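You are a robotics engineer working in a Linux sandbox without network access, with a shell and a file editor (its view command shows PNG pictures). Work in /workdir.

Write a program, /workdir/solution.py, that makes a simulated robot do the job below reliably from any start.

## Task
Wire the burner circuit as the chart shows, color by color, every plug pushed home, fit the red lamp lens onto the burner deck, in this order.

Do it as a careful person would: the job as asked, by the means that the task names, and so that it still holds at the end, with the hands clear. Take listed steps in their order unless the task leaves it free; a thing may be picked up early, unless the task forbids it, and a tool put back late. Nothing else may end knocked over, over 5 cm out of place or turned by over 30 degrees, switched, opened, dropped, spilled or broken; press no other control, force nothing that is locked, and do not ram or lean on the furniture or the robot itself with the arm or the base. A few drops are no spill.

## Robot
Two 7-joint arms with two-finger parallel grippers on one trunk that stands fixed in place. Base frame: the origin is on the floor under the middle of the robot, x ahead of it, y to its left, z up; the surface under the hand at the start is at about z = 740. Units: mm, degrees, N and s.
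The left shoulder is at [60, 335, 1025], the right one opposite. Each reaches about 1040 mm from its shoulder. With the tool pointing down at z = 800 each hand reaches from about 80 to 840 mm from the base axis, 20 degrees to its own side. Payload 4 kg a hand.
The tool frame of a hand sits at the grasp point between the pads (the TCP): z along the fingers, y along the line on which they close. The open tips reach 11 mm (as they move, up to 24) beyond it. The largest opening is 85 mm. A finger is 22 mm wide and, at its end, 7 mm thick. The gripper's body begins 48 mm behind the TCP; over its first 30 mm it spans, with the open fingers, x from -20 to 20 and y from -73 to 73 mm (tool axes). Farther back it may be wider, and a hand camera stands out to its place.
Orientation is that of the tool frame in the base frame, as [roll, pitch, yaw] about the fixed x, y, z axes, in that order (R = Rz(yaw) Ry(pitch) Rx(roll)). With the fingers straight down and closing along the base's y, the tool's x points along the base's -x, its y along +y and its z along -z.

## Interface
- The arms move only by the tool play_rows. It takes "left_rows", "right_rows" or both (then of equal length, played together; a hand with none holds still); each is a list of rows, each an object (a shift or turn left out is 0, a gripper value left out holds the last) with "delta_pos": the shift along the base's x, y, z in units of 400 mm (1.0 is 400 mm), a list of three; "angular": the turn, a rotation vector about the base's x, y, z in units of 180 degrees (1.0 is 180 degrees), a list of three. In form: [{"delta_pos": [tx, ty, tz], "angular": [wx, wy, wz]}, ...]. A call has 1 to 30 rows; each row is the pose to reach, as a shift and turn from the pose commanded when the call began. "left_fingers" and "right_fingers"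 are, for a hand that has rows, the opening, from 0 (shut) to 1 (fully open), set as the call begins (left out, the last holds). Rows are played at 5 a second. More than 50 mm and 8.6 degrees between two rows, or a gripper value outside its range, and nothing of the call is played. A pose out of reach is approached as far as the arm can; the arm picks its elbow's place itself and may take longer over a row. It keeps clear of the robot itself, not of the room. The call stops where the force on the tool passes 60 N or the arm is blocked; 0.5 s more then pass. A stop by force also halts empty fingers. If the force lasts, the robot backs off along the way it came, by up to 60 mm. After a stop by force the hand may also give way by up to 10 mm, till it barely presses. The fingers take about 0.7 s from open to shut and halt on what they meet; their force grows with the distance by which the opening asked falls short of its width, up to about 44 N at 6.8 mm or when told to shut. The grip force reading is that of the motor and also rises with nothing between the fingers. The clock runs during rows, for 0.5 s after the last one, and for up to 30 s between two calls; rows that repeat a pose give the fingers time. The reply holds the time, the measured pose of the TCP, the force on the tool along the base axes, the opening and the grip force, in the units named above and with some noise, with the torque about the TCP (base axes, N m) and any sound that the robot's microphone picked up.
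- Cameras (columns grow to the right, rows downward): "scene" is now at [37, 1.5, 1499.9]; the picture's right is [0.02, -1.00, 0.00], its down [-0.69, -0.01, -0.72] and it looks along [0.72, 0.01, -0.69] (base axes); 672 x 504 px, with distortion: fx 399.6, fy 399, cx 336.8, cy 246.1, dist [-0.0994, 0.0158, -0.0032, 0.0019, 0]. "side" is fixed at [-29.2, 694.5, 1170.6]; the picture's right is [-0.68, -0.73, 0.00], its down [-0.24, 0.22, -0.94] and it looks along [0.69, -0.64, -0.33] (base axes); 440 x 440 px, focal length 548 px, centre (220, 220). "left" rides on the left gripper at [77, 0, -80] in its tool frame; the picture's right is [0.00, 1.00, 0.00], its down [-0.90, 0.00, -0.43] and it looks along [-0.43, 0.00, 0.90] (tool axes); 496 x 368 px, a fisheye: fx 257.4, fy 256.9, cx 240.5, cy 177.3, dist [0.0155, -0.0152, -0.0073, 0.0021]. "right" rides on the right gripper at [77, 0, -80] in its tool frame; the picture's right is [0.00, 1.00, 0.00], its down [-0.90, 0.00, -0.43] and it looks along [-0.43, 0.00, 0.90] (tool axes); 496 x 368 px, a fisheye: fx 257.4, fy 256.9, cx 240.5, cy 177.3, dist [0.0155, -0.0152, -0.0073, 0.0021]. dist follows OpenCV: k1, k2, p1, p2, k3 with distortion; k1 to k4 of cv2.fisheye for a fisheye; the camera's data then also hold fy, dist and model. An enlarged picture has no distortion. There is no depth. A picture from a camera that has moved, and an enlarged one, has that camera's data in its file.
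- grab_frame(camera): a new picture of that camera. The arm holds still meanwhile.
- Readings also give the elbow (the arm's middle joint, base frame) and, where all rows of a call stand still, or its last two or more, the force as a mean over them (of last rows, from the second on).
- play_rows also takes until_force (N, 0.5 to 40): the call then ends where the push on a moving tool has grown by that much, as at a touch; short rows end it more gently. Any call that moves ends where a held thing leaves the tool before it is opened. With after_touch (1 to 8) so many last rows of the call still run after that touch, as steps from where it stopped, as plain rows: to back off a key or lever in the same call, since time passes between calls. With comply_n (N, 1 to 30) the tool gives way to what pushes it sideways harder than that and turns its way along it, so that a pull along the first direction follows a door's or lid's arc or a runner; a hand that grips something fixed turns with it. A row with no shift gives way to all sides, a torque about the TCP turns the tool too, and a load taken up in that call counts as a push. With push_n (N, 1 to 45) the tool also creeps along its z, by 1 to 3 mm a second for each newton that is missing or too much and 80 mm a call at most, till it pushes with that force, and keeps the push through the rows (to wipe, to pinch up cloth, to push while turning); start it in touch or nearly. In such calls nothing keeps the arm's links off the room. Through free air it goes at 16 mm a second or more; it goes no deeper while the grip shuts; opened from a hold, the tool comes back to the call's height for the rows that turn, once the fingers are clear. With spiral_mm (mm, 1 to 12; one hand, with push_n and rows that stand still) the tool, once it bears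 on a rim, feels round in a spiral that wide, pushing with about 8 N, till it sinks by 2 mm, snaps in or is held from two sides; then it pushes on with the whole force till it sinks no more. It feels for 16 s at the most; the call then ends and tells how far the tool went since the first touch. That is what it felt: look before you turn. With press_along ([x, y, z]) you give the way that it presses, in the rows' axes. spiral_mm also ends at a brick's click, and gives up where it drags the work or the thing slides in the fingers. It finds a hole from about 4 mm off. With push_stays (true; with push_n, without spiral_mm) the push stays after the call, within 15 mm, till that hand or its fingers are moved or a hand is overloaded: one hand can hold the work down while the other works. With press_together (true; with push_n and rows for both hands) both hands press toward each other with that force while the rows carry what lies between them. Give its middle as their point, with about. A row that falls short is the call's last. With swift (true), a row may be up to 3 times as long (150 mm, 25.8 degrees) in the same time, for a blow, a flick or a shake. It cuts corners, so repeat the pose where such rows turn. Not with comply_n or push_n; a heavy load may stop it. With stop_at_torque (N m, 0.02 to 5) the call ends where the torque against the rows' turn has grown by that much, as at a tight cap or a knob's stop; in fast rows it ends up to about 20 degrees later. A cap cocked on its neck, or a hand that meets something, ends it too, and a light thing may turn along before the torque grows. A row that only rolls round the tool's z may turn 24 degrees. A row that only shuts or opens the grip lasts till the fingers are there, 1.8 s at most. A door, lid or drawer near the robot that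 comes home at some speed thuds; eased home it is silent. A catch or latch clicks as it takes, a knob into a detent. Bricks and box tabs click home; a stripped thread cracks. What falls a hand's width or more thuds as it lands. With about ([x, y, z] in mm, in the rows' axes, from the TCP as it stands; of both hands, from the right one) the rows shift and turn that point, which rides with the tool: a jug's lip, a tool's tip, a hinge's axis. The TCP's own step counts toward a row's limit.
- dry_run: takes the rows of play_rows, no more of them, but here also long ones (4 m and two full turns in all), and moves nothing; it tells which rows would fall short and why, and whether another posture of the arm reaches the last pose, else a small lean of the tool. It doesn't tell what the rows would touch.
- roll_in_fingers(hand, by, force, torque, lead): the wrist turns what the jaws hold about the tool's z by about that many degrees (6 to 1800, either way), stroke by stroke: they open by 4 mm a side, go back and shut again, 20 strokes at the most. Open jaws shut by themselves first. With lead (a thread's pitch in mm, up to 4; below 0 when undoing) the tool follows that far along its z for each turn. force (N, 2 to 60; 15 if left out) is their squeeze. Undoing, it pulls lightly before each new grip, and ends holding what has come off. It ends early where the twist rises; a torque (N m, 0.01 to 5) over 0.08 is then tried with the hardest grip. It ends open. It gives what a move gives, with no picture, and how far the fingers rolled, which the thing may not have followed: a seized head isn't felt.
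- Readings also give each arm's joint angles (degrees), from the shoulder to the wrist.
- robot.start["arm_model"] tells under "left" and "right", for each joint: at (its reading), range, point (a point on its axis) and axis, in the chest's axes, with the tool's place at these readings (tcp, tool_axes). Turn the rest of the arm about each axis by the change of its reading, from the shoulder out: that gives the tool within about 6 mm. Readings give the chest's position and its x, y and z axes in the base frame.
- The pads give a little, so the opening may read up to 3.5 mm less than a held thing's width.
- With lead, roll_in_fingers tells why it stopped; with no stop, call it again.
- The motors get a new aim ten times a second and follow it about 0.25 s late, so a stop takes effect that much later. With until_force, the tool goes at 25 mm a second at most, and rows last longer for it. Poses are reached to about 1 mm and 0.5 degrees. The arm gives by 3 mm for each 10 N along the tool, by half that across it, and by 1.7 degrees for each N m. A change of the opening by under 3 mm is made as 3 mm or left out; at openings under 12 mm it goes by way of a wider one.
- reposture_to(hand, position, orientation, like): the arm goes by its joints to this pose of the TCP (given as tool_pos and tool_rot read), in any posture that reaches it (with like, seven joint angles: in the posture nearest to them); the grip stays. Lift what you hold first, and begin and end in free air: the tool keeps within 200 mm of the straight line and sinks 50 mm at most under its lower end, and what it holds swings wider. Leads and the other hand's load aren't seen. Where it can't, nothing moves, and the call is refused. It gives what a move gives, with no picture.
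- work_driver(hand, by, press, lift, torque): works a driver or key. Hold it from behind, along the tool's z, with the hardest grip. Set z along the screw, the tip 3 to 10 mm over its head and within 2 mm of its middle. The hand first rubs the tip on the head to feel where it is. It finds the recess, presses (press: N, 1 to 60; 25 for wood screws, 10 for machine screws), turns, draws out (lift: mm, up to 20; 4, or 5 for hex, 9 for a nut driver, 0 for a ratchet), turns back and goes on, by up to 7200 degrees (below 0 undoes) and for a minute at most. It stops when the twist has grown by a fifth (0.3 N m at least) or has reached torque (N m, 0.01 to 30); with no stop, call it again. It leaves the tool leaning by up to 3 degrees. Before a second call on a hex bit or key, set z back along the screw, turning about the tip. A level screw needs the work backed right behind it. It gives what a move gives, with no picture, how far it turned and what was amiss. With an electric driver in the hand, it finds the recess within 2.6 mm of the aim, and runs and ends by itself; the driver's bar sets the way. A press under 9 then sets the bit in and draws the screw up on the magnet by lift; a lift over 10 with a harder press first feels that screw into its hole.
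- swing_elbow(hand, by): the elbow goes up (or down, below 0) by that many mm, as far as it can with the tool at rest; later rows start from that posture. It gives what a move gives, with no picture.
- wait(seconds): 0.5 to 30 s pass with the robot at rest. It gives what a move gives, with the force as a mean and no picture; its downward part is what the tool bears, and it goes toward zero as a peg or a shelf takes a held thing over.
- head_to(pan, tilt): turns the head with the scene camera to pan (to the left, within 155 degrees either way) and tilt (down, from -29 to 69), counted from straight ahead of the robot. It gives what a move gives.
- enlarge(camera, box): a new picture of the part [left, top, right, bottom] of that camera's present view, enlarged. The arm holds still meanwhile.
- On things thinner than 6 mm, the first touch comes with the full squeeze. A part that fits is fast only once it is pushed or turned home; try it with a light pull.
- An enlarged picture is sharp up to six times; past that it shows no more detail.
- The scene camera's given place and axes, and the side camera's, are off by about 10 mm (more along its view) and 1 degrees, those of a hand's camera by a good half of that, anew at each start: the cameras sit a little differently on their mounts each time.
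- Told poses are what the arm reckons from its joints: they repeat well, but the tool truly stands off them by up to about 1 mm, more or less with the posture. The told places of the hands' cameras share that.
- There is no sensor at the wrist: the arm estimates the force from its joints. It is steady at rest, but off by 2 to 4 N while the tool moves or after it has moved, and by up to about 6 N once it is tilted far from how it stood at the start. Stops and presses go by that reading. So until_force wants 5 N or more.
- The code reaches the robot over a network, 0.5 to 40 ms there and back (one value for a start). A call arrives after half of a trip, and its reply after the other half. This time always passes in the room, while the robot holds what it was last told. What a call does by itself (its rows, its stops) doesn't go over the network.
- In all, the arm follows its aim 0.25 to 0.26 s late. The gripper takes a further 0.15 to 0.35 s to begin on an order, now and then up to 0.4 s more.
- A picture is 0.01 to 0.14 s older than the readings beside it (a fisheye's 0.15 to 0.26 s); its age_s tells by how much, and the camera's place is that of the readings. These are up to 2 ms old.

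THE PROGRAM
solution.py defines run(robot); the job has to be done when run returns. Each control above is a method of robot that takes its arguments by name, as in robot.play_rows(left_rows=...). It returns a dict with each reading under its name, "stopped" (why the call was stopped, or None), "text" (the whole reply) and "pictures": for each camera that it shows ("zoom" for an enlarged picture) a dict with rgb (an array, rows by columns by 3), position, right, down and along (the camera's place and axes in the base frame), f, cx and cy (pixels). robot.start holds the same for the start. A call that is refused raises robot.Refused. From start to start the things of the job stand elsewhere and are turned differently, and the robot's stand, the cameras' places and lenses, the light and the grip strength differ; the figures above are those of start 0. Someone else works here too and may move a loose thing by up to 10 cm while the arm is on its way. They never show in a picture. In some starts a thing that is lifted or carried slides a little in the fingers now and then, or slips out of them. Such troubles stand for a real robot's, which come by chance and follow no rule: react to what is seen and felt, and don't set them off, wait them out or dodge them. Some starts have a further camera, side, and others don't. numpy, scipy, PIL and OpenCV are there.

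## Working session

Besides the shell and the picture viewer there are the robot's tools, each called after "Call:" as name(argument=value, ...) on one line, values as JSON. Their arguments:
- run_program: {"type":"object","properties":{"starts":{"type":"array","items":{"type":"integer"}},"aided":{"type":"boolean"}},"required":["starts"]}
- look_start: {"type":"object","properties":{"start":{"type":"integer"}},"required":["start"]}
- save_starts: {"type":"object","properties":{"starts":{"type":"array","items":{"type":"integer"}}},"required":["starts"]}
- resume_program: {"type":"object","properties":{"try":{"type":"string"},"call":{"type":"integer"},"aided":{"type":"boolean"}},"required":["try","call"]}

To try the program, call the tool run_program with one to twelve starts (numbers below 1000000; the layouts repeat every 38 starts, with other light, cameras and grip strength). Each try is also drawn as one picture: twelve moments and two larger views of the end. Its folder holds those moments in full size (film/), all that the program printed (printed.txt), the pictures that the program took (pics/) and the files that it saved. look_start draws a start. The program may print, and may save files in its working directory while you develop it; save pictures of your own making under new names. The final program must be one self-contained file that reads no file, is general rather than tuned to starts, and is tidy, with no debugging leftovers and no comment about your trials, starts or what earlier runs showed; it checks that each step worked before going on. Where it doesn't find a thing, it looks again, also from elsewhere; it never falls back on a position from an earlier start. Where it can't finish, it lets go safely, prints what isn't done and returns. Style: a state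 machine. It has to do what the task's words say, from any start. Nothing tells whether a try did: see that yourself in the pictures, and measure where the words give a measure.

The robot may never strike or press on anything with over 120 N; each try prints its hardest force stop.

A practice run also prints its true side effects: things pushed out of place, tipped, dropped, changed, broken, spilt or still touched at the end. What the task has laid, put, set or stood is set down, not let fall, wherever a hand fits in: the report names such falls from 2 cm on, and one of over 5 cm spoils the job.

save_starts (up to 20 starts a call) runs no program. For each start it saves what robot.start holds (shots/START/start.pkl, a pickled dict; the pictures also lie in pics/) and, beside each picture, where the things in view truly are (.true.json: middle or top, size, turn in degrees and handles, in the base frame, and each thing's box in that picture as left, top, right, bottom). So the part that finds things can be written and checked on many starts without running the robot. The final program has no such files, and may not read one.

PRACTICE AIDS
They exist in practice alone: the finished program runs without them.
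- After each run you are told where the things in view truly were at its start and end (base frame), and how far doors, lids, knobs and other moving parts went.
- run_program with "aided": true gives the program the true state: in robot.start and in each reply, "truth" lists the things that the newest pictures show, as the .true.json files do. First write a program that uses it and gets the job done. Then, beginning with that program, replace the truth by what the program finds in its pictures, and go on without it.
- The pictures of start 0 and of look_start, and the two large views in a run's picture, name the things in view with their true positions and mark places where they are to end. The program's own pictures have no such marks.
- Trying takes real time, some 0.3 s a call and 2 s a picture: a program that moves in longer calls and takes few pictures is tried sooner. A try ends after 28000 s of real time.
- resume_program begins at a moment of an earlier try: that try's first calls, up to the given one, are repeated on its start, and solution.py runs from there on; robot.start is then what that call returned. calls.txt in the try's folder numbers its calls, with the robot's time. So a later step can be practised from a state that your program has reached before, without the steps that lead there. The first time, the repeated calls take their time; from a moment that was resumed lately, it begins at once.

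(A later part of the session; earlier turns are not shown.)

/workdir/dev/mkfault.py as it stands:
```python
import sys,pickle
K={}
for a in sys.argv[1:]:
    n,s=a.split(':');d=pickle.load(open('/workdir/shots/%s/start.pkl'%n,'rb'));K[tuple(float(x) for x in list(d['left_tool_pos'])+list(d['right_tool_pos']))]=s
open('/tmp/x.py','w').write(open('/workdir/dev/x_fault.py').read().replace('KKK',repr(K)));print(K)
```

View /workdir/view/a.png

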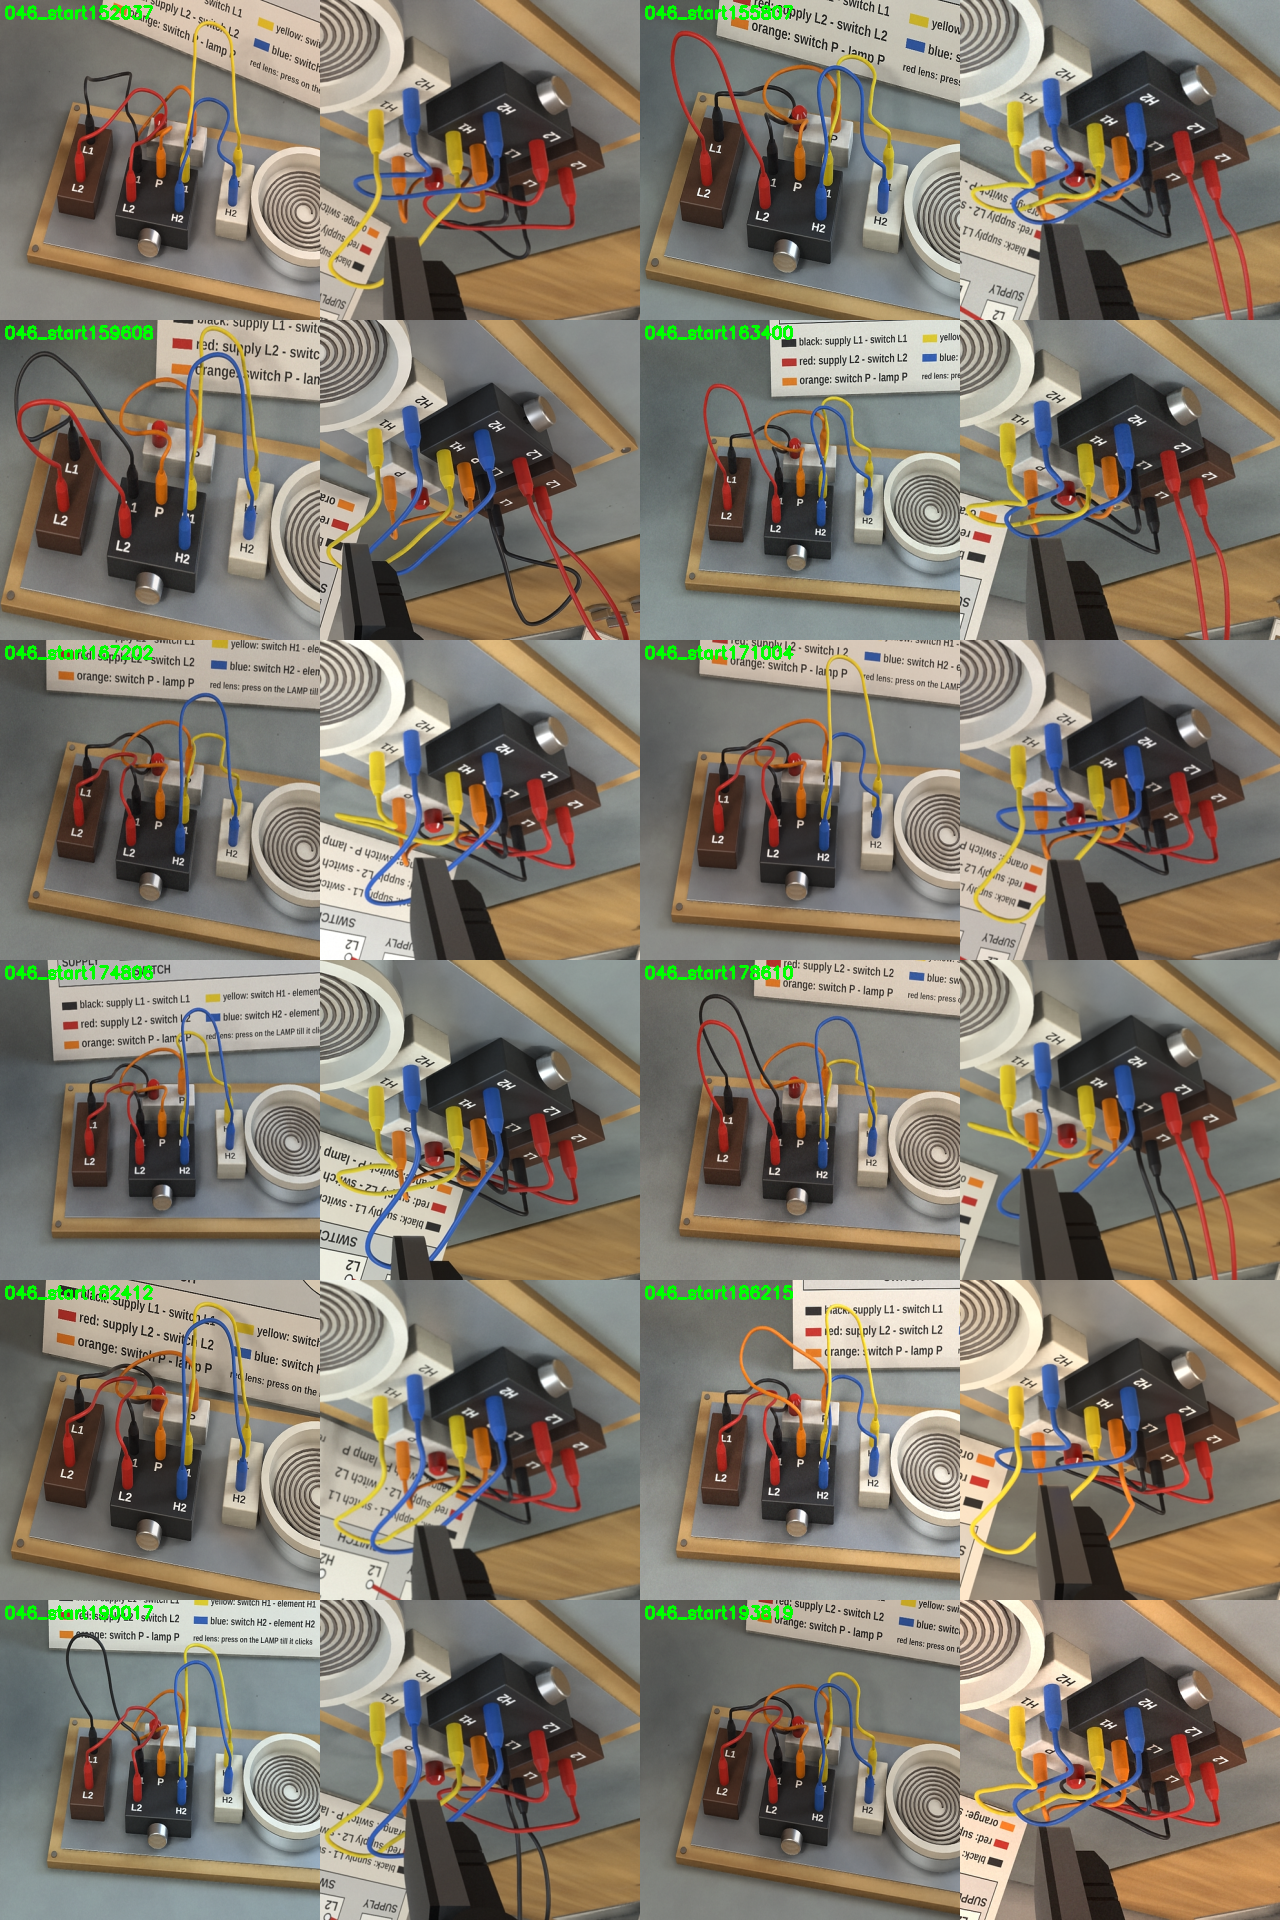

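```bash
cd /workdir && ls runs/046_start163400 && head -3 runs/046_start163400/calls.txt && tail -30 runs/046_start163400/calls.txt | cut -c1-220; for d in runs/046_start*; do echo "$d clicks: $(grep -ci click $d/calls.txt) thud: $(grep -ci thud $d/calls.txt)"; done; ls dev
```

```text
calls.txt
film
film.png
pics
printed.txt
solution.py
1 5.1 s reposture_to
2 9.6 s reposture_to
3 10.6 s head_to
617 860.5 s enlarge
618 862.5 s play_rows
619 864.9 s play_rows
620 867.0 s play_rows
621 868.9 s play_rows
622 869.8 s play_rows
623 870.8 s play_rows
624 871.7 s play_rows
625 872.6 s play_rows
626 873.8 s play_rows
627 873.8 s enlarge
628 876.2 s play_rows
629 878.6 s play_rows
630 880.9 s play_rows
631 883.2 s play_rows
632 885.6 s play_rows
633 887.3 s play_rows
634 888.9 s play_rows
635 891.6 s play_rows
636 892.3 s play_rows
637 902.3 s reposture_to
638 903.5 s head_to
639 903.5 s grab_frame
640 903.6 s enlarge
641 903.6 s enlarge
642 903.7 s enlarge
643 905.6 s play_rows
644 908.1 s reposture_to
645 909.9 s play_rows
646 912.4 s reposture_to
runs/046_start152037 clicks: 0 thud: 0
runs/046_start155807 clicks: 0 thud: 0
runs/046_start159608 clicks: 0 thud: 0
runs/046_start163400 clicks: 0 thud: 0
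runs/046_start167202 clicks: 0 thud: 0
runs/046_start171004 clicks: 0 thud: 0
runs/046_start174806 clicks: 0 thud: 0
runs/046_start178610 clicks: 0 thud: 0
runs/046_start182412 clicks: 0 thud: 0
runs/046_start186215 clicks: 0 thud: 0
runs/046_start190017 clicks: 0 thud: 0
runs/046_start193819 clicks: 0 thud: 0
b1.py
b2.py
ba0.pkl
ba0.py
base.py
c1.py
cal.py
cal2.py
cal3.py
chart.py
col.py
cramp.py
ed.py
ends.py
fake.py
fitl.py
fk.sh
g1.py
hooks.py
hues.pkl
hues.py
hues2.py
insp.py
k2.py
k3.py
k4.py
k5.py
k6.py
k7.py
kin.py
l1.py
l2.py
l3.py
l4.py
l5.py
l6.py
l7.py
l8.py
last.py
lay.py
lg.sh
lib.py
m2.py
meas.py
mkfault.py
montage.py
p1.py
p2.py
p3.py
pushes.py
seat.py
seat2.py
solution_037.py
solution_038.py
solution_043.py
solution_046.py
sum.sh
sv.py
t2.py
t3.py
t4.py
t5.py
t6.py
u1.py
unm.py
unm2.py
v9.py
x_behind.py
x_fault.py
x_lens2.py
x_retry.py
x_side.py
y1.py
y2.py
y3.py
zs.py
```

```bash
cd /workdir && sed -n 1,120p solution.py; grep -n -i -E "debug|trial|start [0-9]|earlier run|truth|TODO|open\(|pickle|imwrite|imread|np\.load|np\.save" solution.py
```

```text
"""Wires the burner circuit colour by colour and presses the red lens onto the lamp.

Each wire is lifted by one plug so that the other hangs pin down. The free hand takes that one,
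then the hands change parts, so that both plugs end up held the right way for their sockets.
Plugs, sockets, lens and lamp are located by fitting their shapes to enlarged pictures.

The states, all methods of Job, as they follow each other when all goes well:

    survey, calibrate, locate_chart
    for each wire: find_wire, inspect_wire, grasp_wire, lift_wire, catch_plug, change_over, catch_plug,
                   measure_plugs, insert_plug, insert_plug, check_work
    find_lens, inspect_lens, lift_lens, fit_lens, check_work
    finish

A state whose check fails leads to recover, and from there by hang_wire, lay_wire or unplug, if need be,
back into the work. A fallen lens is stood up in turn_lens. Too many setbacks in a row end in give_up.

Units: mm, degrees, N. Places are in the base frame unless a name says otherwise.
"""
from collections import Counter, namedtuple
from dataclasses import dataclass
from functools import cached_property

import cv2
import numpy as np
from scipy.ndimage import map_coordinates
from scipy.optimize import least_squares
from scipy.spatial import ConvexHull
from scipy.spatial.transform import Rotation

# The chart: colour, socket for the left hand, socket for the right hand.
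CHART = (
    ("black", "supply L1", "switch L1"),
    ("red", "supply L2", "switch L2"),
    ("orange", "switch P", "lamp P"),
    ("yellow", "switch H1", "element H1"),
    ("blue", "switch H2", "element H2"),
)
# For each colour its hue in the light, its hue in the shade and how far a pixel may be off.
HUES = {"red": (3, 3, 11), "orange": (27, 25, 9), "yellow": (52, 43, 10), "blue": (220, 220, 18), "wood": (38, 38, 12)}

# The deck, from the middle of its foot: x toward its back, y toward the supply, z up.
SOCKETS = {
    "supply L1": (26, 150, 38.5), "supply L2": (-20, 150, 38.5),
    "switch L1": (0, 86, 42.5), "switch L2": (-34, 86, 42.5), "switch P": (0, 58, 42.5),
    "switch H1": (0, 30, 42.5), "switch H2": (-34, 30, 42.5), "lamp P": (59, 32, 38.5),
    "element H1": (21, -28, 38.5), "element H2": (-13, -28, 38.5),
}
LAMP = (54.5, 70.1, 38.0)
LAMP_HEIGHT = 11.0
DECK_HALF = (95, 195)
TABLE_Z = 740.0
# The corners of the free table round the deck, in the deck's frame.
WORK_AREA = ((-255, -485), (300, 440))
# The board with the chart, which stands behind the deck and leans back.
CHART_HALF_WIDTH, CHART_LEAN = 210, 29

# A plug, along its axis from the shoulder toward the pin.
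PIN_LENGTH, PIN_RADIUS, TIP_RADIUS = 13.7, 1.72, 0.9
BODY_LENGTH, BODY_RADIUS = 24.2, 5.4
TAPER_LENGTH, TAIL_RADIUS = 8.0, 3.2

# The lens: its wall, then its rings as distance from the rim and radius there.
LENS_WALL, LENS_RADIUS = 14.0, 8.0
LENS_RINGS = ((0.0, LENS_RADIUS), (LENS_WALL, LENS_RADIUS), (17.0, 5.0))
LENS_MIDDLE = -8.0

FINGER_TIP = 24.2
FINGER_HALF = 11.0
FULL_OPENING = 85.0


# ---------------------------------------------------------------- geometry

def vec(*values):
    return np.array(values, float)


UP = vec(0, 0, 1)


def unit(v):
    return v / np.linalg.norm(v, axis=-1, keepdims=True)


def length(v):
    return float(np.linalg.norm(v))


def turn(axes, degrees):
    return Rotation.from_euler(axes, degrees, degrees=True).as_matrix()


def spin(rotation_vector):
    return Rotation.from_rotvec(rotation_vector, degrees=True).as_matrix()


def heading(azimuth):
    angle = np.radians(azimuth)
    return np.stack([np.cos(angle), np.sin(angle), np.zeros_like(angle)], -1)


def azimuth_of(v):
    return float(np.degrees(np.arctan2(v[1], v[0])) % 360)


def angle_between(a, b):
    return float(np.degrees(np.arccos(np.clip(unit(a) @ unit(b), -1, 1))))


def align(a, b):
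    """The smallest rotation that takes direction a to direction b."""
    axis = np.cross(a, b)
    return np.eye(3) if length(axis) < 1e-9 else spin(unit(axis) * angle_between(a, b))


def crosswise(direction):
    """Two unit vectors at right angles to a direction and to each other."""
    return np.linalg.svd(direction[None])[2][1:]
```

```bash
cd /workdir && grep -n "def fit_lens" -A95 solution.py; grep -n "def check_work" -A50 solution.py
```

```text
1800:    def fit_lens(self):
1801-        """Measures the lens in the fingers, brings it over the lamp and presses it on."""
1802-        body, arm = self.body, self.holder
1803-        other = body.other(arm)
1804-        lamp, axes = self.deck.outer(LAMP), lens_attitude(180 - 12 * arm.side)
1805-        above = lamp + vec(-20, 0, 160)
1806-        if length(arm.aim.origin - lamp) < 90:
1807-            self.back_out(arm)
1808-        self.rise(arm, above[2] + 25)
1809-        self.check_holds()
1810-        self.rise(other, above[2] + 25)
1811-        body.move({arm: presenting(arm.held, above, axes),
1812-                   other: presenting(USUAL_HOLD, above + vec(0, 100 * other.side, 0), attitude(other.azimuth, LEAN))},
1813-                  step=25, rest=3)
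1814-        self.check_holds()
1815-        self.measure_held(arm)
1816-        self.stand_aside(other)
1817-        if not lens_well_held(arm.held):
1818-            self.park(other)
1819-            self.set_down(arm, self.clear_place())
1820-            raise Trouble("the lens lies badly in the fingers")
1821-        # The pads centre the lens, so what it seems to lie off their middle is the camera's error.
1822-        lamp = lamp + axes[:, 1] * arm.held.face[1]
1823-
1824-        def over(shift):
1825-            return presenting(arm.held, lamp + UP * (LAMP_HEIGHT + 1.6) + shift, axes)
1826-
1827-        # The lens comes down beside the lamp and circles close over it, so that no wire stays under its rim.
1828-        body.move({arm: over(vec(-16, 0, 30))}, step=15, rest=1)
1829-        body.settle(arm, over(vec(-16, 0, 30)))
1830-        self.check_holds()
1831-        body.play({arm: over(vec(-16, 0, 0))}, step=4, until_force=8)
1832-        for azimuth in (0, 90, 180, 270, 0):
1833-            body.play({arm: over(heading(azimuth) * 4.5)}, step=4)
1834-        body.move({arm: over(0)}, step=4, rest=1)
1835-        body.settle(arm, over(0))
1836-        self.check_holds()
1837-        self.check_unmoved(arm, body.look(arm.name, lamp + UP * 20, 30), (-LENS_WALL,))
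1838-        self.push_home(arm, lamp, LENS_FIT)
1839-        self.lens_fitted = True
1840-        self.leave_lens(arm)
1841-        return self.check_work
1842-
1843-    def leave_lens(self, arm):
1844-        """Opens the fingers just enough and takes them off the lens."""
1845-        self.body.grip(arm, 23)
1846-        arm.held = None
1847-        self.body.play({arm: arm.shifted(UP * 25)}, step=6)
1848-        self.back_out(arm)
1849-
1850-    # -- trouble and the end
1851-
1852-    def recover(self):
1853-        """Sees what the hands still hold and takes the work up from there; a hold that fails again and again ends."""
1854-        if self.chart is None:
1855-            return self.survey
1856-        slipped = [arm for arm in self.busy if arm.opening < 5]
1857-        for arm in slipped:
1858-            arm.held = None
1859-        busy = self.busy
1860-        if not self.wires:
1861-            for arm in slipped:
1862-                self.leave_lens(arm)
1863-            return self.check_work if self.lens_fitted else self.fit_lens if busy else self.find_lens
1864-        for arm in slipped:
1865-            if arm.opening > 1.5 and not busy and not self.half_plugged:
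1866-                self.set_down(arm, self.clear_place(), trail=130 * arm.side)
1867-            self.let_go(arm, 30)
1868-        if busy and self.failures[self.failed] % 3 == 0:
1869-            if self.failed == "insert_plug":
1870-                busy[0].upright = False
1871-            elif len(busy) == 2:
1872-                self.let_go(busy.pop(busy[0].upright), 45)
1873-        flat = [arm for arm in busy if not arm.upright]
1874-        if self.half_plugged:
1875-            return self.measure_plugs if busy and not flat else self.unplug
1876-        if not busy:
1877-            return self.find_wire
1878-        self.holder = (flat or busy)[0]
1879-        return self.hang_wire if len(busy) == 1 else self.change_over if flat else self.measure_plugs
1880-
1881-    def give_up(self):
1882-        """Lays down what the hands hold."""
1883-        busy = self.busy
1884-        if len(busy) == 2:
1885-            self.level_hands(self.bench(self.body.right, 900))
1886-            self.let_go(busy.pop(), 45)
1887-        for arm in busy:
1888-            self.park(self.body.other(arm))
1889-            self.set_down(arm, self.deck.outer((-75, -30, 0)) if self.half_plugged else self.clear_place())
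1890-        return self.finish
1891-
1892-    def finish(self):
1893-        """Opens the hands and takes them clear of the work."""
1894-        for arm in self.body.arms:
1895-            self.body.grip(arm, 30)
1678:    def check_work(self):
1679-        """Looks from three sides whether all that has been fitted is still in its place."""
1680-        body = self.body
1681-        middle = self.deck.outer((10, 60, 50))
1682-        for arm in body.arms:
1683-            self.stand_aside(arm)
1684-        body.turn_head(middle)
1685-        views = [body.look(name, middle, 115) for name in ("scene", "left", "right")]
1686-
1687-        def shows(colour, foot, height):
1688-            points = self.deck.outer(foot + grid((0,), (0,), np.arange(3, height, 2)))
1689-            return max(view.sample(view.paint(colour), points).mean() for view in views) > 0.35
1690-
1691-        empty = Counter(name for view in views for name in find_sockets(view, self.deck, 2.0, 0.8))
1692-        out = {name for colour, *names in CHART for name in names
1693-               if name in self.seated and (empty[name] >= 2 or not shows(colour, SOCKETS[name], 28))}
1694-        if out:
1695-            self.seated -= out
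1696-            raise Trouble(f"no plug is in {' and '.join(sorted(out))} any more")
1697-        if self.lens_fitted and not shows("red", LAMP, 16):
1698-            self.lens_fitted = False
1699-            raise Trouble("the lens is not on the lamp any more")
1700-        self.failures.clear()
1701-        self.tried = []
1702-        return self.find_wire if self.wires else self.finish if self.lens_fitted else self.find_lens
1703-
1704-    # -- the lens
1705-
1706-    def lens_spots(self, view, near, reach):
1707-        """The spots in a view that may be the lens, leaving out the red plugs."""
1708-        plugs = view.project(self.deck.outer([SOCKETS[name] for name in CHART[1][1:]]) + UP * 16)
1709-        return [spot for spot in lens_spots(view, near, reach) if self.on_table(view, spot.face)
1710-                and np.linalg.norm(plugs - view.project(spot.at(LENS_MIDDLE)), axis=1).min() > 22 * view.scale(near)]
1711-
1712-    def find_lens(self):
1713-        """Looks the table over for the lens."""
1714-        self.leads = self.scan(self.lens_spots, -LENS_MIDDLE)
1715-        return self.inspect_lens
1716-
1717-    def inspect_lens(self):
1718-        """Looks at the most promising place from two sides."""
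1719-        body = self.body
1720-        place, arm = self.next_lead()
1721-        azimuth = arm.azimuth + arm.side * (0, 30, -25)[self.failures["inspect_lens"] % 3]
1722-        views, places = [], []
1723-        for lean, distance in ((LENS_LEAN, 270), (-15, 260)):
1724-            pose = self.overlooking(arm, place, lens_attitude(azimuth, lean), distance)
1725-            if not views:
1726-                body.travel(arm, pose)
1727-            body.move({arm: pose}, rest=2, opening=30)
1728-            spots = self.lens_spots(body.look(arm.name, place, 130), place, 60 if views else 150)
```

```bash
cd /workdir && cat dev/seat2.py | head -70; awk 'NR>=545 && NR<=630' runs/046_start163400/calls.txt | tr '\n' ';'
```

```text
import sys
src=open('/workdir/dev/seat.py').read().split('for d in sorted(sum')[0]
src=src.replace('def heights(d):','def heights(d,files,done):').replace("sorted(glob.glob(d+'/pics/*zoom.png'))[-2:]","files").replace("if COL[n]!='black']","if COL[n] in done]").replace("use=[n for n in px if n!='switch L2']","use=[n for n in px if n!='switch L2']; seen=find_sockets(v,deck,3,1.5); P.update({n:deck.outer(SOCKETS[n]) for n in seen}); seen={n:p for n,p in seen.items() if COL[n] not in done and COL[n]!='black'}; px.update(seen); use+=list(seen)")
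exec(src)
for d in sys.argv[1:]:
    d='/workdir/runs/'+d
    fs=sorted(glob.glob(d+'/pics/*zoom.json'),key=lambda f:int(os.path.basename(f).split('_')[0])); js=[json.load(open(f)) for f in fs]
    idx=[i for i in range(1,len(fs)-1) if js[i-1]['position'][2]>1400 and js[i]['position'][2]<1100 and js[i+1]['position'][2]<1100 and js[i]['position'][1]-js[i+1]['position'][1]>500 and js[i]['f']>600]
    print(d,[os.path.basename(fs[i])[:3] for i in idx])
    for k,i in enumerate(idx):
        if k==0: continue
        r=heights(d,[fs[i].replace('.json','.png'),fs[i+1].replace('.json','.png')],['red','orange','yellow','blue'][:k])
        print('  after',k,r.get('switch L2'),r.get('supply L2'))
545 756.0 s play_rows;546 758.4 s play_rows;547 760.7 s play_rows;548 763.1 s play_rows;549 764.6 s play_rows;550 766.3 s play_rows;551 768.0 s swing_elbow;552 769.5 s play_rows;553 771.5 s play_rows;554 772.3 s play_rows;555 774.0 s play_rows;556 775.8 s play_rows;557 775.8 s enlarge;558 777.3 s play_rows;559 779.6 s play_rows;560 782.0 s play_rows;561 784.3 s play_rows;562 786.7 s play_rows;563 788.6 s play_rows;564 790.5 s play_rows;565 792.1 s play_rows;566 793.2 s play_rows;567 794.0 s play_rows;568 794.7 s play_rows;569 795.9 s head_to;570 795.9 s grab_frame;571 796.0 s enlarge;572 796.0 s enlarge;573 796.1 s enlarge;574 798.6 s reposture_to;575 801.2 s reposture_to;576 802.5 s head_to;577 802.5 s grab_frame;578 802.5 s enlarge;579 804.3 s head_to;580 804.3 s grab_frame;581 804.4 s enlarge;582 805.8 s head_to;583 805.9 s grab_frame;584 805.9 s enlarge;585 815.1 s reposture_to;586 816.5 s play_rows;587 816.5 s enlarge;588 816.6 s enlarge;589 818.7 s swing_elbow;590 820.6 s play_rows;591 820.7 s enlarge;592 820.8 s enlarge;593 824.1 s play_rows;594 826.6 s play_rows;595 826.6 s enlarge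;596 829.1 s play_rows;597 831.0 s play_rows;598 833.3 s play_rows;599 835.9 s swing_elbow;600 840.5 s play_rows;601 840.5 s enlarge;602 840.5 s enlarge;603 842.7 s play_rows;604 845.1 s play_rows;605 847.2 s play_rows;606 848.9 s play_rows;607 849.9 s play_rows;608 850.8 s play_rows;609 851.8 s play_rows;610 852.7 s play_rows;611 853.8 s play_rows;612 853.9 s enlarge;613 856.9 s play_rows;614 857.6 s play_rows;615 860.4 s play_rows;616 860.4 s enlarge;617 860.5 s enlarge;618 862.5 s play_rows;619 864.9 s play_rows;620 867.0 s play_rows;621 868.9 s play_rows;622 869.8 s play_rows;623 870.8 s play_rows;624 871.7 s play_rows;625 872.6 s play_rows;626 873.8 s play_rows;627 873.8 s enlarge;628 876.2 s play_rows;629 878.6 s play_rows;630 880.9 s play_rows;
```

```bash
cd /workdir && grep -n "def push_home" -A62 solution.py; grep -n "LENS_FIT\|PLUG_FIT" solution.py; sed -n 1892,1920p solution.py; python dev/mkfault.py --help 2>/dev/null | head -5; cmp solution.py dev/solution_046.py && cmp solution.py runs/046_start163400/solution.py && echo same
```

```text
1601:    def push_home(self, arm, seat, fit):
1602-        """Feels the held part onto its seat and pushes till it snaps."""
1603-        body = self.body
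1604-
1605-        def entered():
1606-            return (arm.held.out_of(arm.tool).face - seat)[2] < fit.entry - 3.5
1607-
1608-        body.snapped = False
1609-        body.press(arm, 7)
1610-        if not entered():
1611-            body.press(arm, 9, spiral_mm=3)
1612-        body.push(arm, (18, 28) if entered() else ())
1613-        if entered() and not body.snapped:
1614-            self.push_from_behind(arm, seat, fit)
1615-        if not body.snapped:
1616-            body.play({arm: arm.shifted(UP * 30)}, step=6)
1617-            raise Trouble(f"the {self.thing} did not go home")
1618-
1619-    def push_from_behind(self, arm, seat, fit):
1620-        """Pushes a part that stands in its seat on its back, where the fingers cannot slide along it.
1621-
1622-        If it does not snap home, the fingers take it again as before.
1623-        """
1624-        body, loose = self.body, arm.opening + 7
1625-        hold = presenting(arm.held, seat + UP * fit.catch, arm.aim.axes)
1626-        edge = min(fingertips(hold, 0), key=lambda point: point[2])
1627-        back = seat + UP * fit.back - unit(hold.axes[:, 2] * [1, 1, 0]) * fit.aside
1628-
1629-        def take(pose):
1630-            body.grip(arm, loose)
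1631-            body.play({arm: pose}, step=4, rest=1)
1632-            body.settle(arm, pose)
1633-            body.grip(arm, 0)
1634-
1635-        take(Frame(hold.origin + back - edge, hold.axes))
1636-        body.press(arm, 7)
1637-        body.push(arm, (20, 32, 45, 45))
1638-        if not body.snapped:
1639-            take(hold)
1640-
1641-    def insert_plug(self):
1642-        """Pushes one of the held plugs into its socket and lets it go."""
1643-        body, arm = self.body, self.busy[0]
1644-        socket, axes = self.socket(arm), attitude(self.lean_over(arm, arm.held), LEAN)
1645-        self.come_over(arm, presenting(arm.held, socket + UP * 28, axes))
1646-        view = body.look(arm.name, socket + UP * 22, 55)
1647-        self.check_unmoved(arm, view, (0, -BODY_LENGTH))
1648-        shift = socket_shift(view, self.deck, socket)
1649-        socket = socket + (0 if shift is None else shift)
1650-        pose = presenting(arm.held, socket + UP * (PIN_LENGTH + 2), axes)
1651-        body.move({arm: pose}, step=6, rest=1)
1652-        body.settle(arm, pose)
1653-        self.push_home(arm, socket, PLUG_FIT)
1654-        self.seated.add(self.socket_name(arm))
1655-        self.let_go(arm, 20)
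1656-        self.stand_aside(arm)
1657-        return self.insert_plug if self.busy else self.check_work
1658-
1659-    def unplug(self):
1660-        """Pulls the wire's one seated plug out again, so that the other can be taken anew."""
1661-        body = self.body
1662-        arm = next(arm for arm in body.arms if self.socket_name(arm) in self.seated)
1663-        other = body.other(arm)
1005:PLUG_FIT = Fit(PIN_LENGTH, 3.7, 26.0, 5.0)
1006:LENS_FIT = Fit(LAMP_HEIGHT, 1.7, 21.5, 0.0)
1653:        self.push_home(arm, socket, PLUG_FIT)
1838:        self.push_home(arm, lamp, LENS_FIT)
    def finish(self):
        """Opens the hands and takes them clear of the work."""
        for arm in self.body.arms:
            self.body.grip(arm, 30)
            self.park(arm)

    def run(self):
        state, best, setbacks = self.survey, 0, 0
        while state is not None:
            try:
                state = state()
            except (Trouble, ValueError, IndexError, cv2.error) as trouble:
                print(trouble)
                self.failed = state.__name__
                self.failures[self.failed] += 1
                setbacks = setbacks + 1 if len(self.seated) <= best else 1
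                best = max(best, len(self.seated))
                if setbacks <= PATIENCE:
                    state = self.recover
                else:
                    state = {1: self.give_up, 2: self.finish}.get(setbacks - PATIENCE)
        for colour, first, second in self.wires:
            print(f"not done: the {colour} wire from {first} to {second}")
        if not self.lens_fitted:
            print("not done: the red lens on the lamp")


def run(robot):
    Job(robot).run()
same
```

View /workdir/runs/046_start167202/film.png

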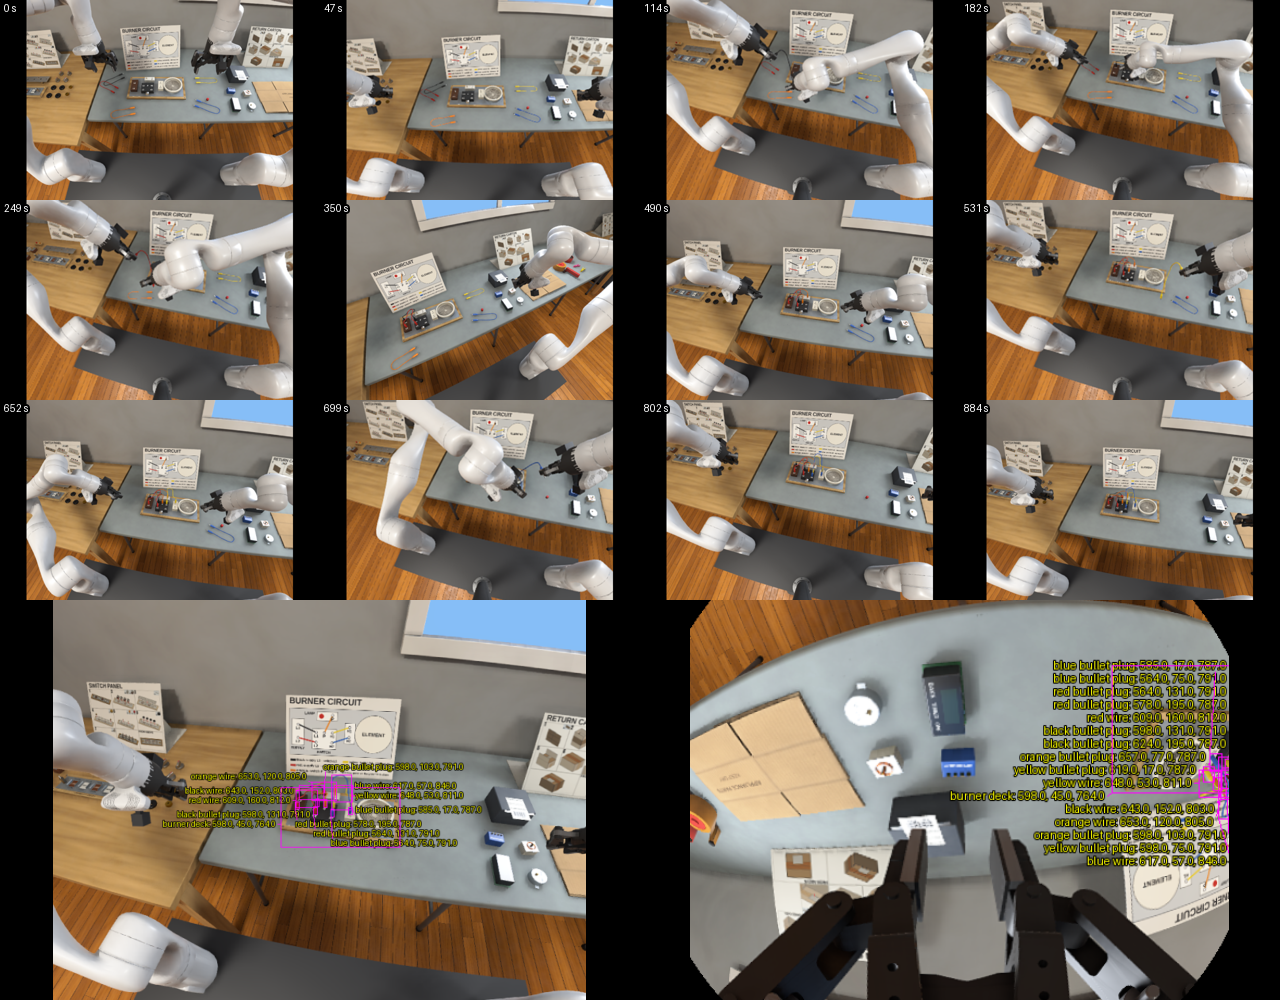

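```bash
cd /workdir && python - <<'E'
import cv2,glob,os,numpy as np,json
def L(d,n):
    f=[x for x in glob.glob(f'runs/{d}/pics/*.png') if int(os.path.basename(x).split('_')[0])==n]
    return f
d='046_start163400'
fs=sorted(glob.glob(f'runs/{d}/pics/*zoom.png'),key=lambda f:int(os.path.basename(f).split('_')[0]))
print([os.path.basename(f) for f in fs[-12:]])
ims=[]
for f in fs[-9:-3]:
    im=cv2.resize(cv2.imread(f),(420,420)); cv2.putText(im,os.path.basename(f),(5,20),0,0.6,(0,255,0),2); ims.append(im)
cv2.imwrite('view/b.png',np.vstack([np.hstack(ims[:3]),np.hstack(ims[3:])]))
E
for s in 152037 167202; do echo $s; grep -c . runs/046_start$s/calls.txt; done
```

```text
['639_zoom.png', '640_zoom.png', '643_zoom.png', '649_zoom.png', '650_zoom.png', '661_zoom.png', '665_zoom.png', '666_zoom.png', '676_zoom.png', '690_zoom.png', '691_zoom.png', '692_zoom.png']
152037
635
167202
629
```

View /workdir/view/b.png

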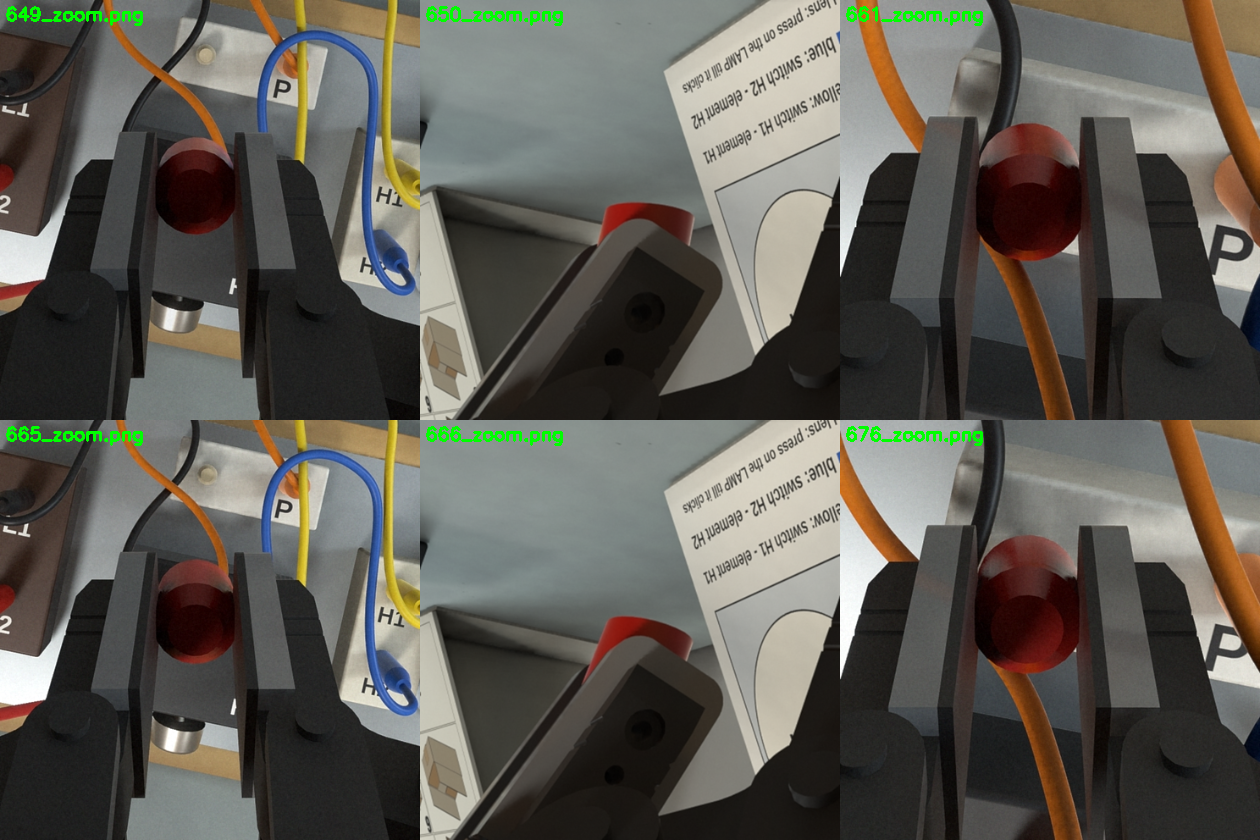

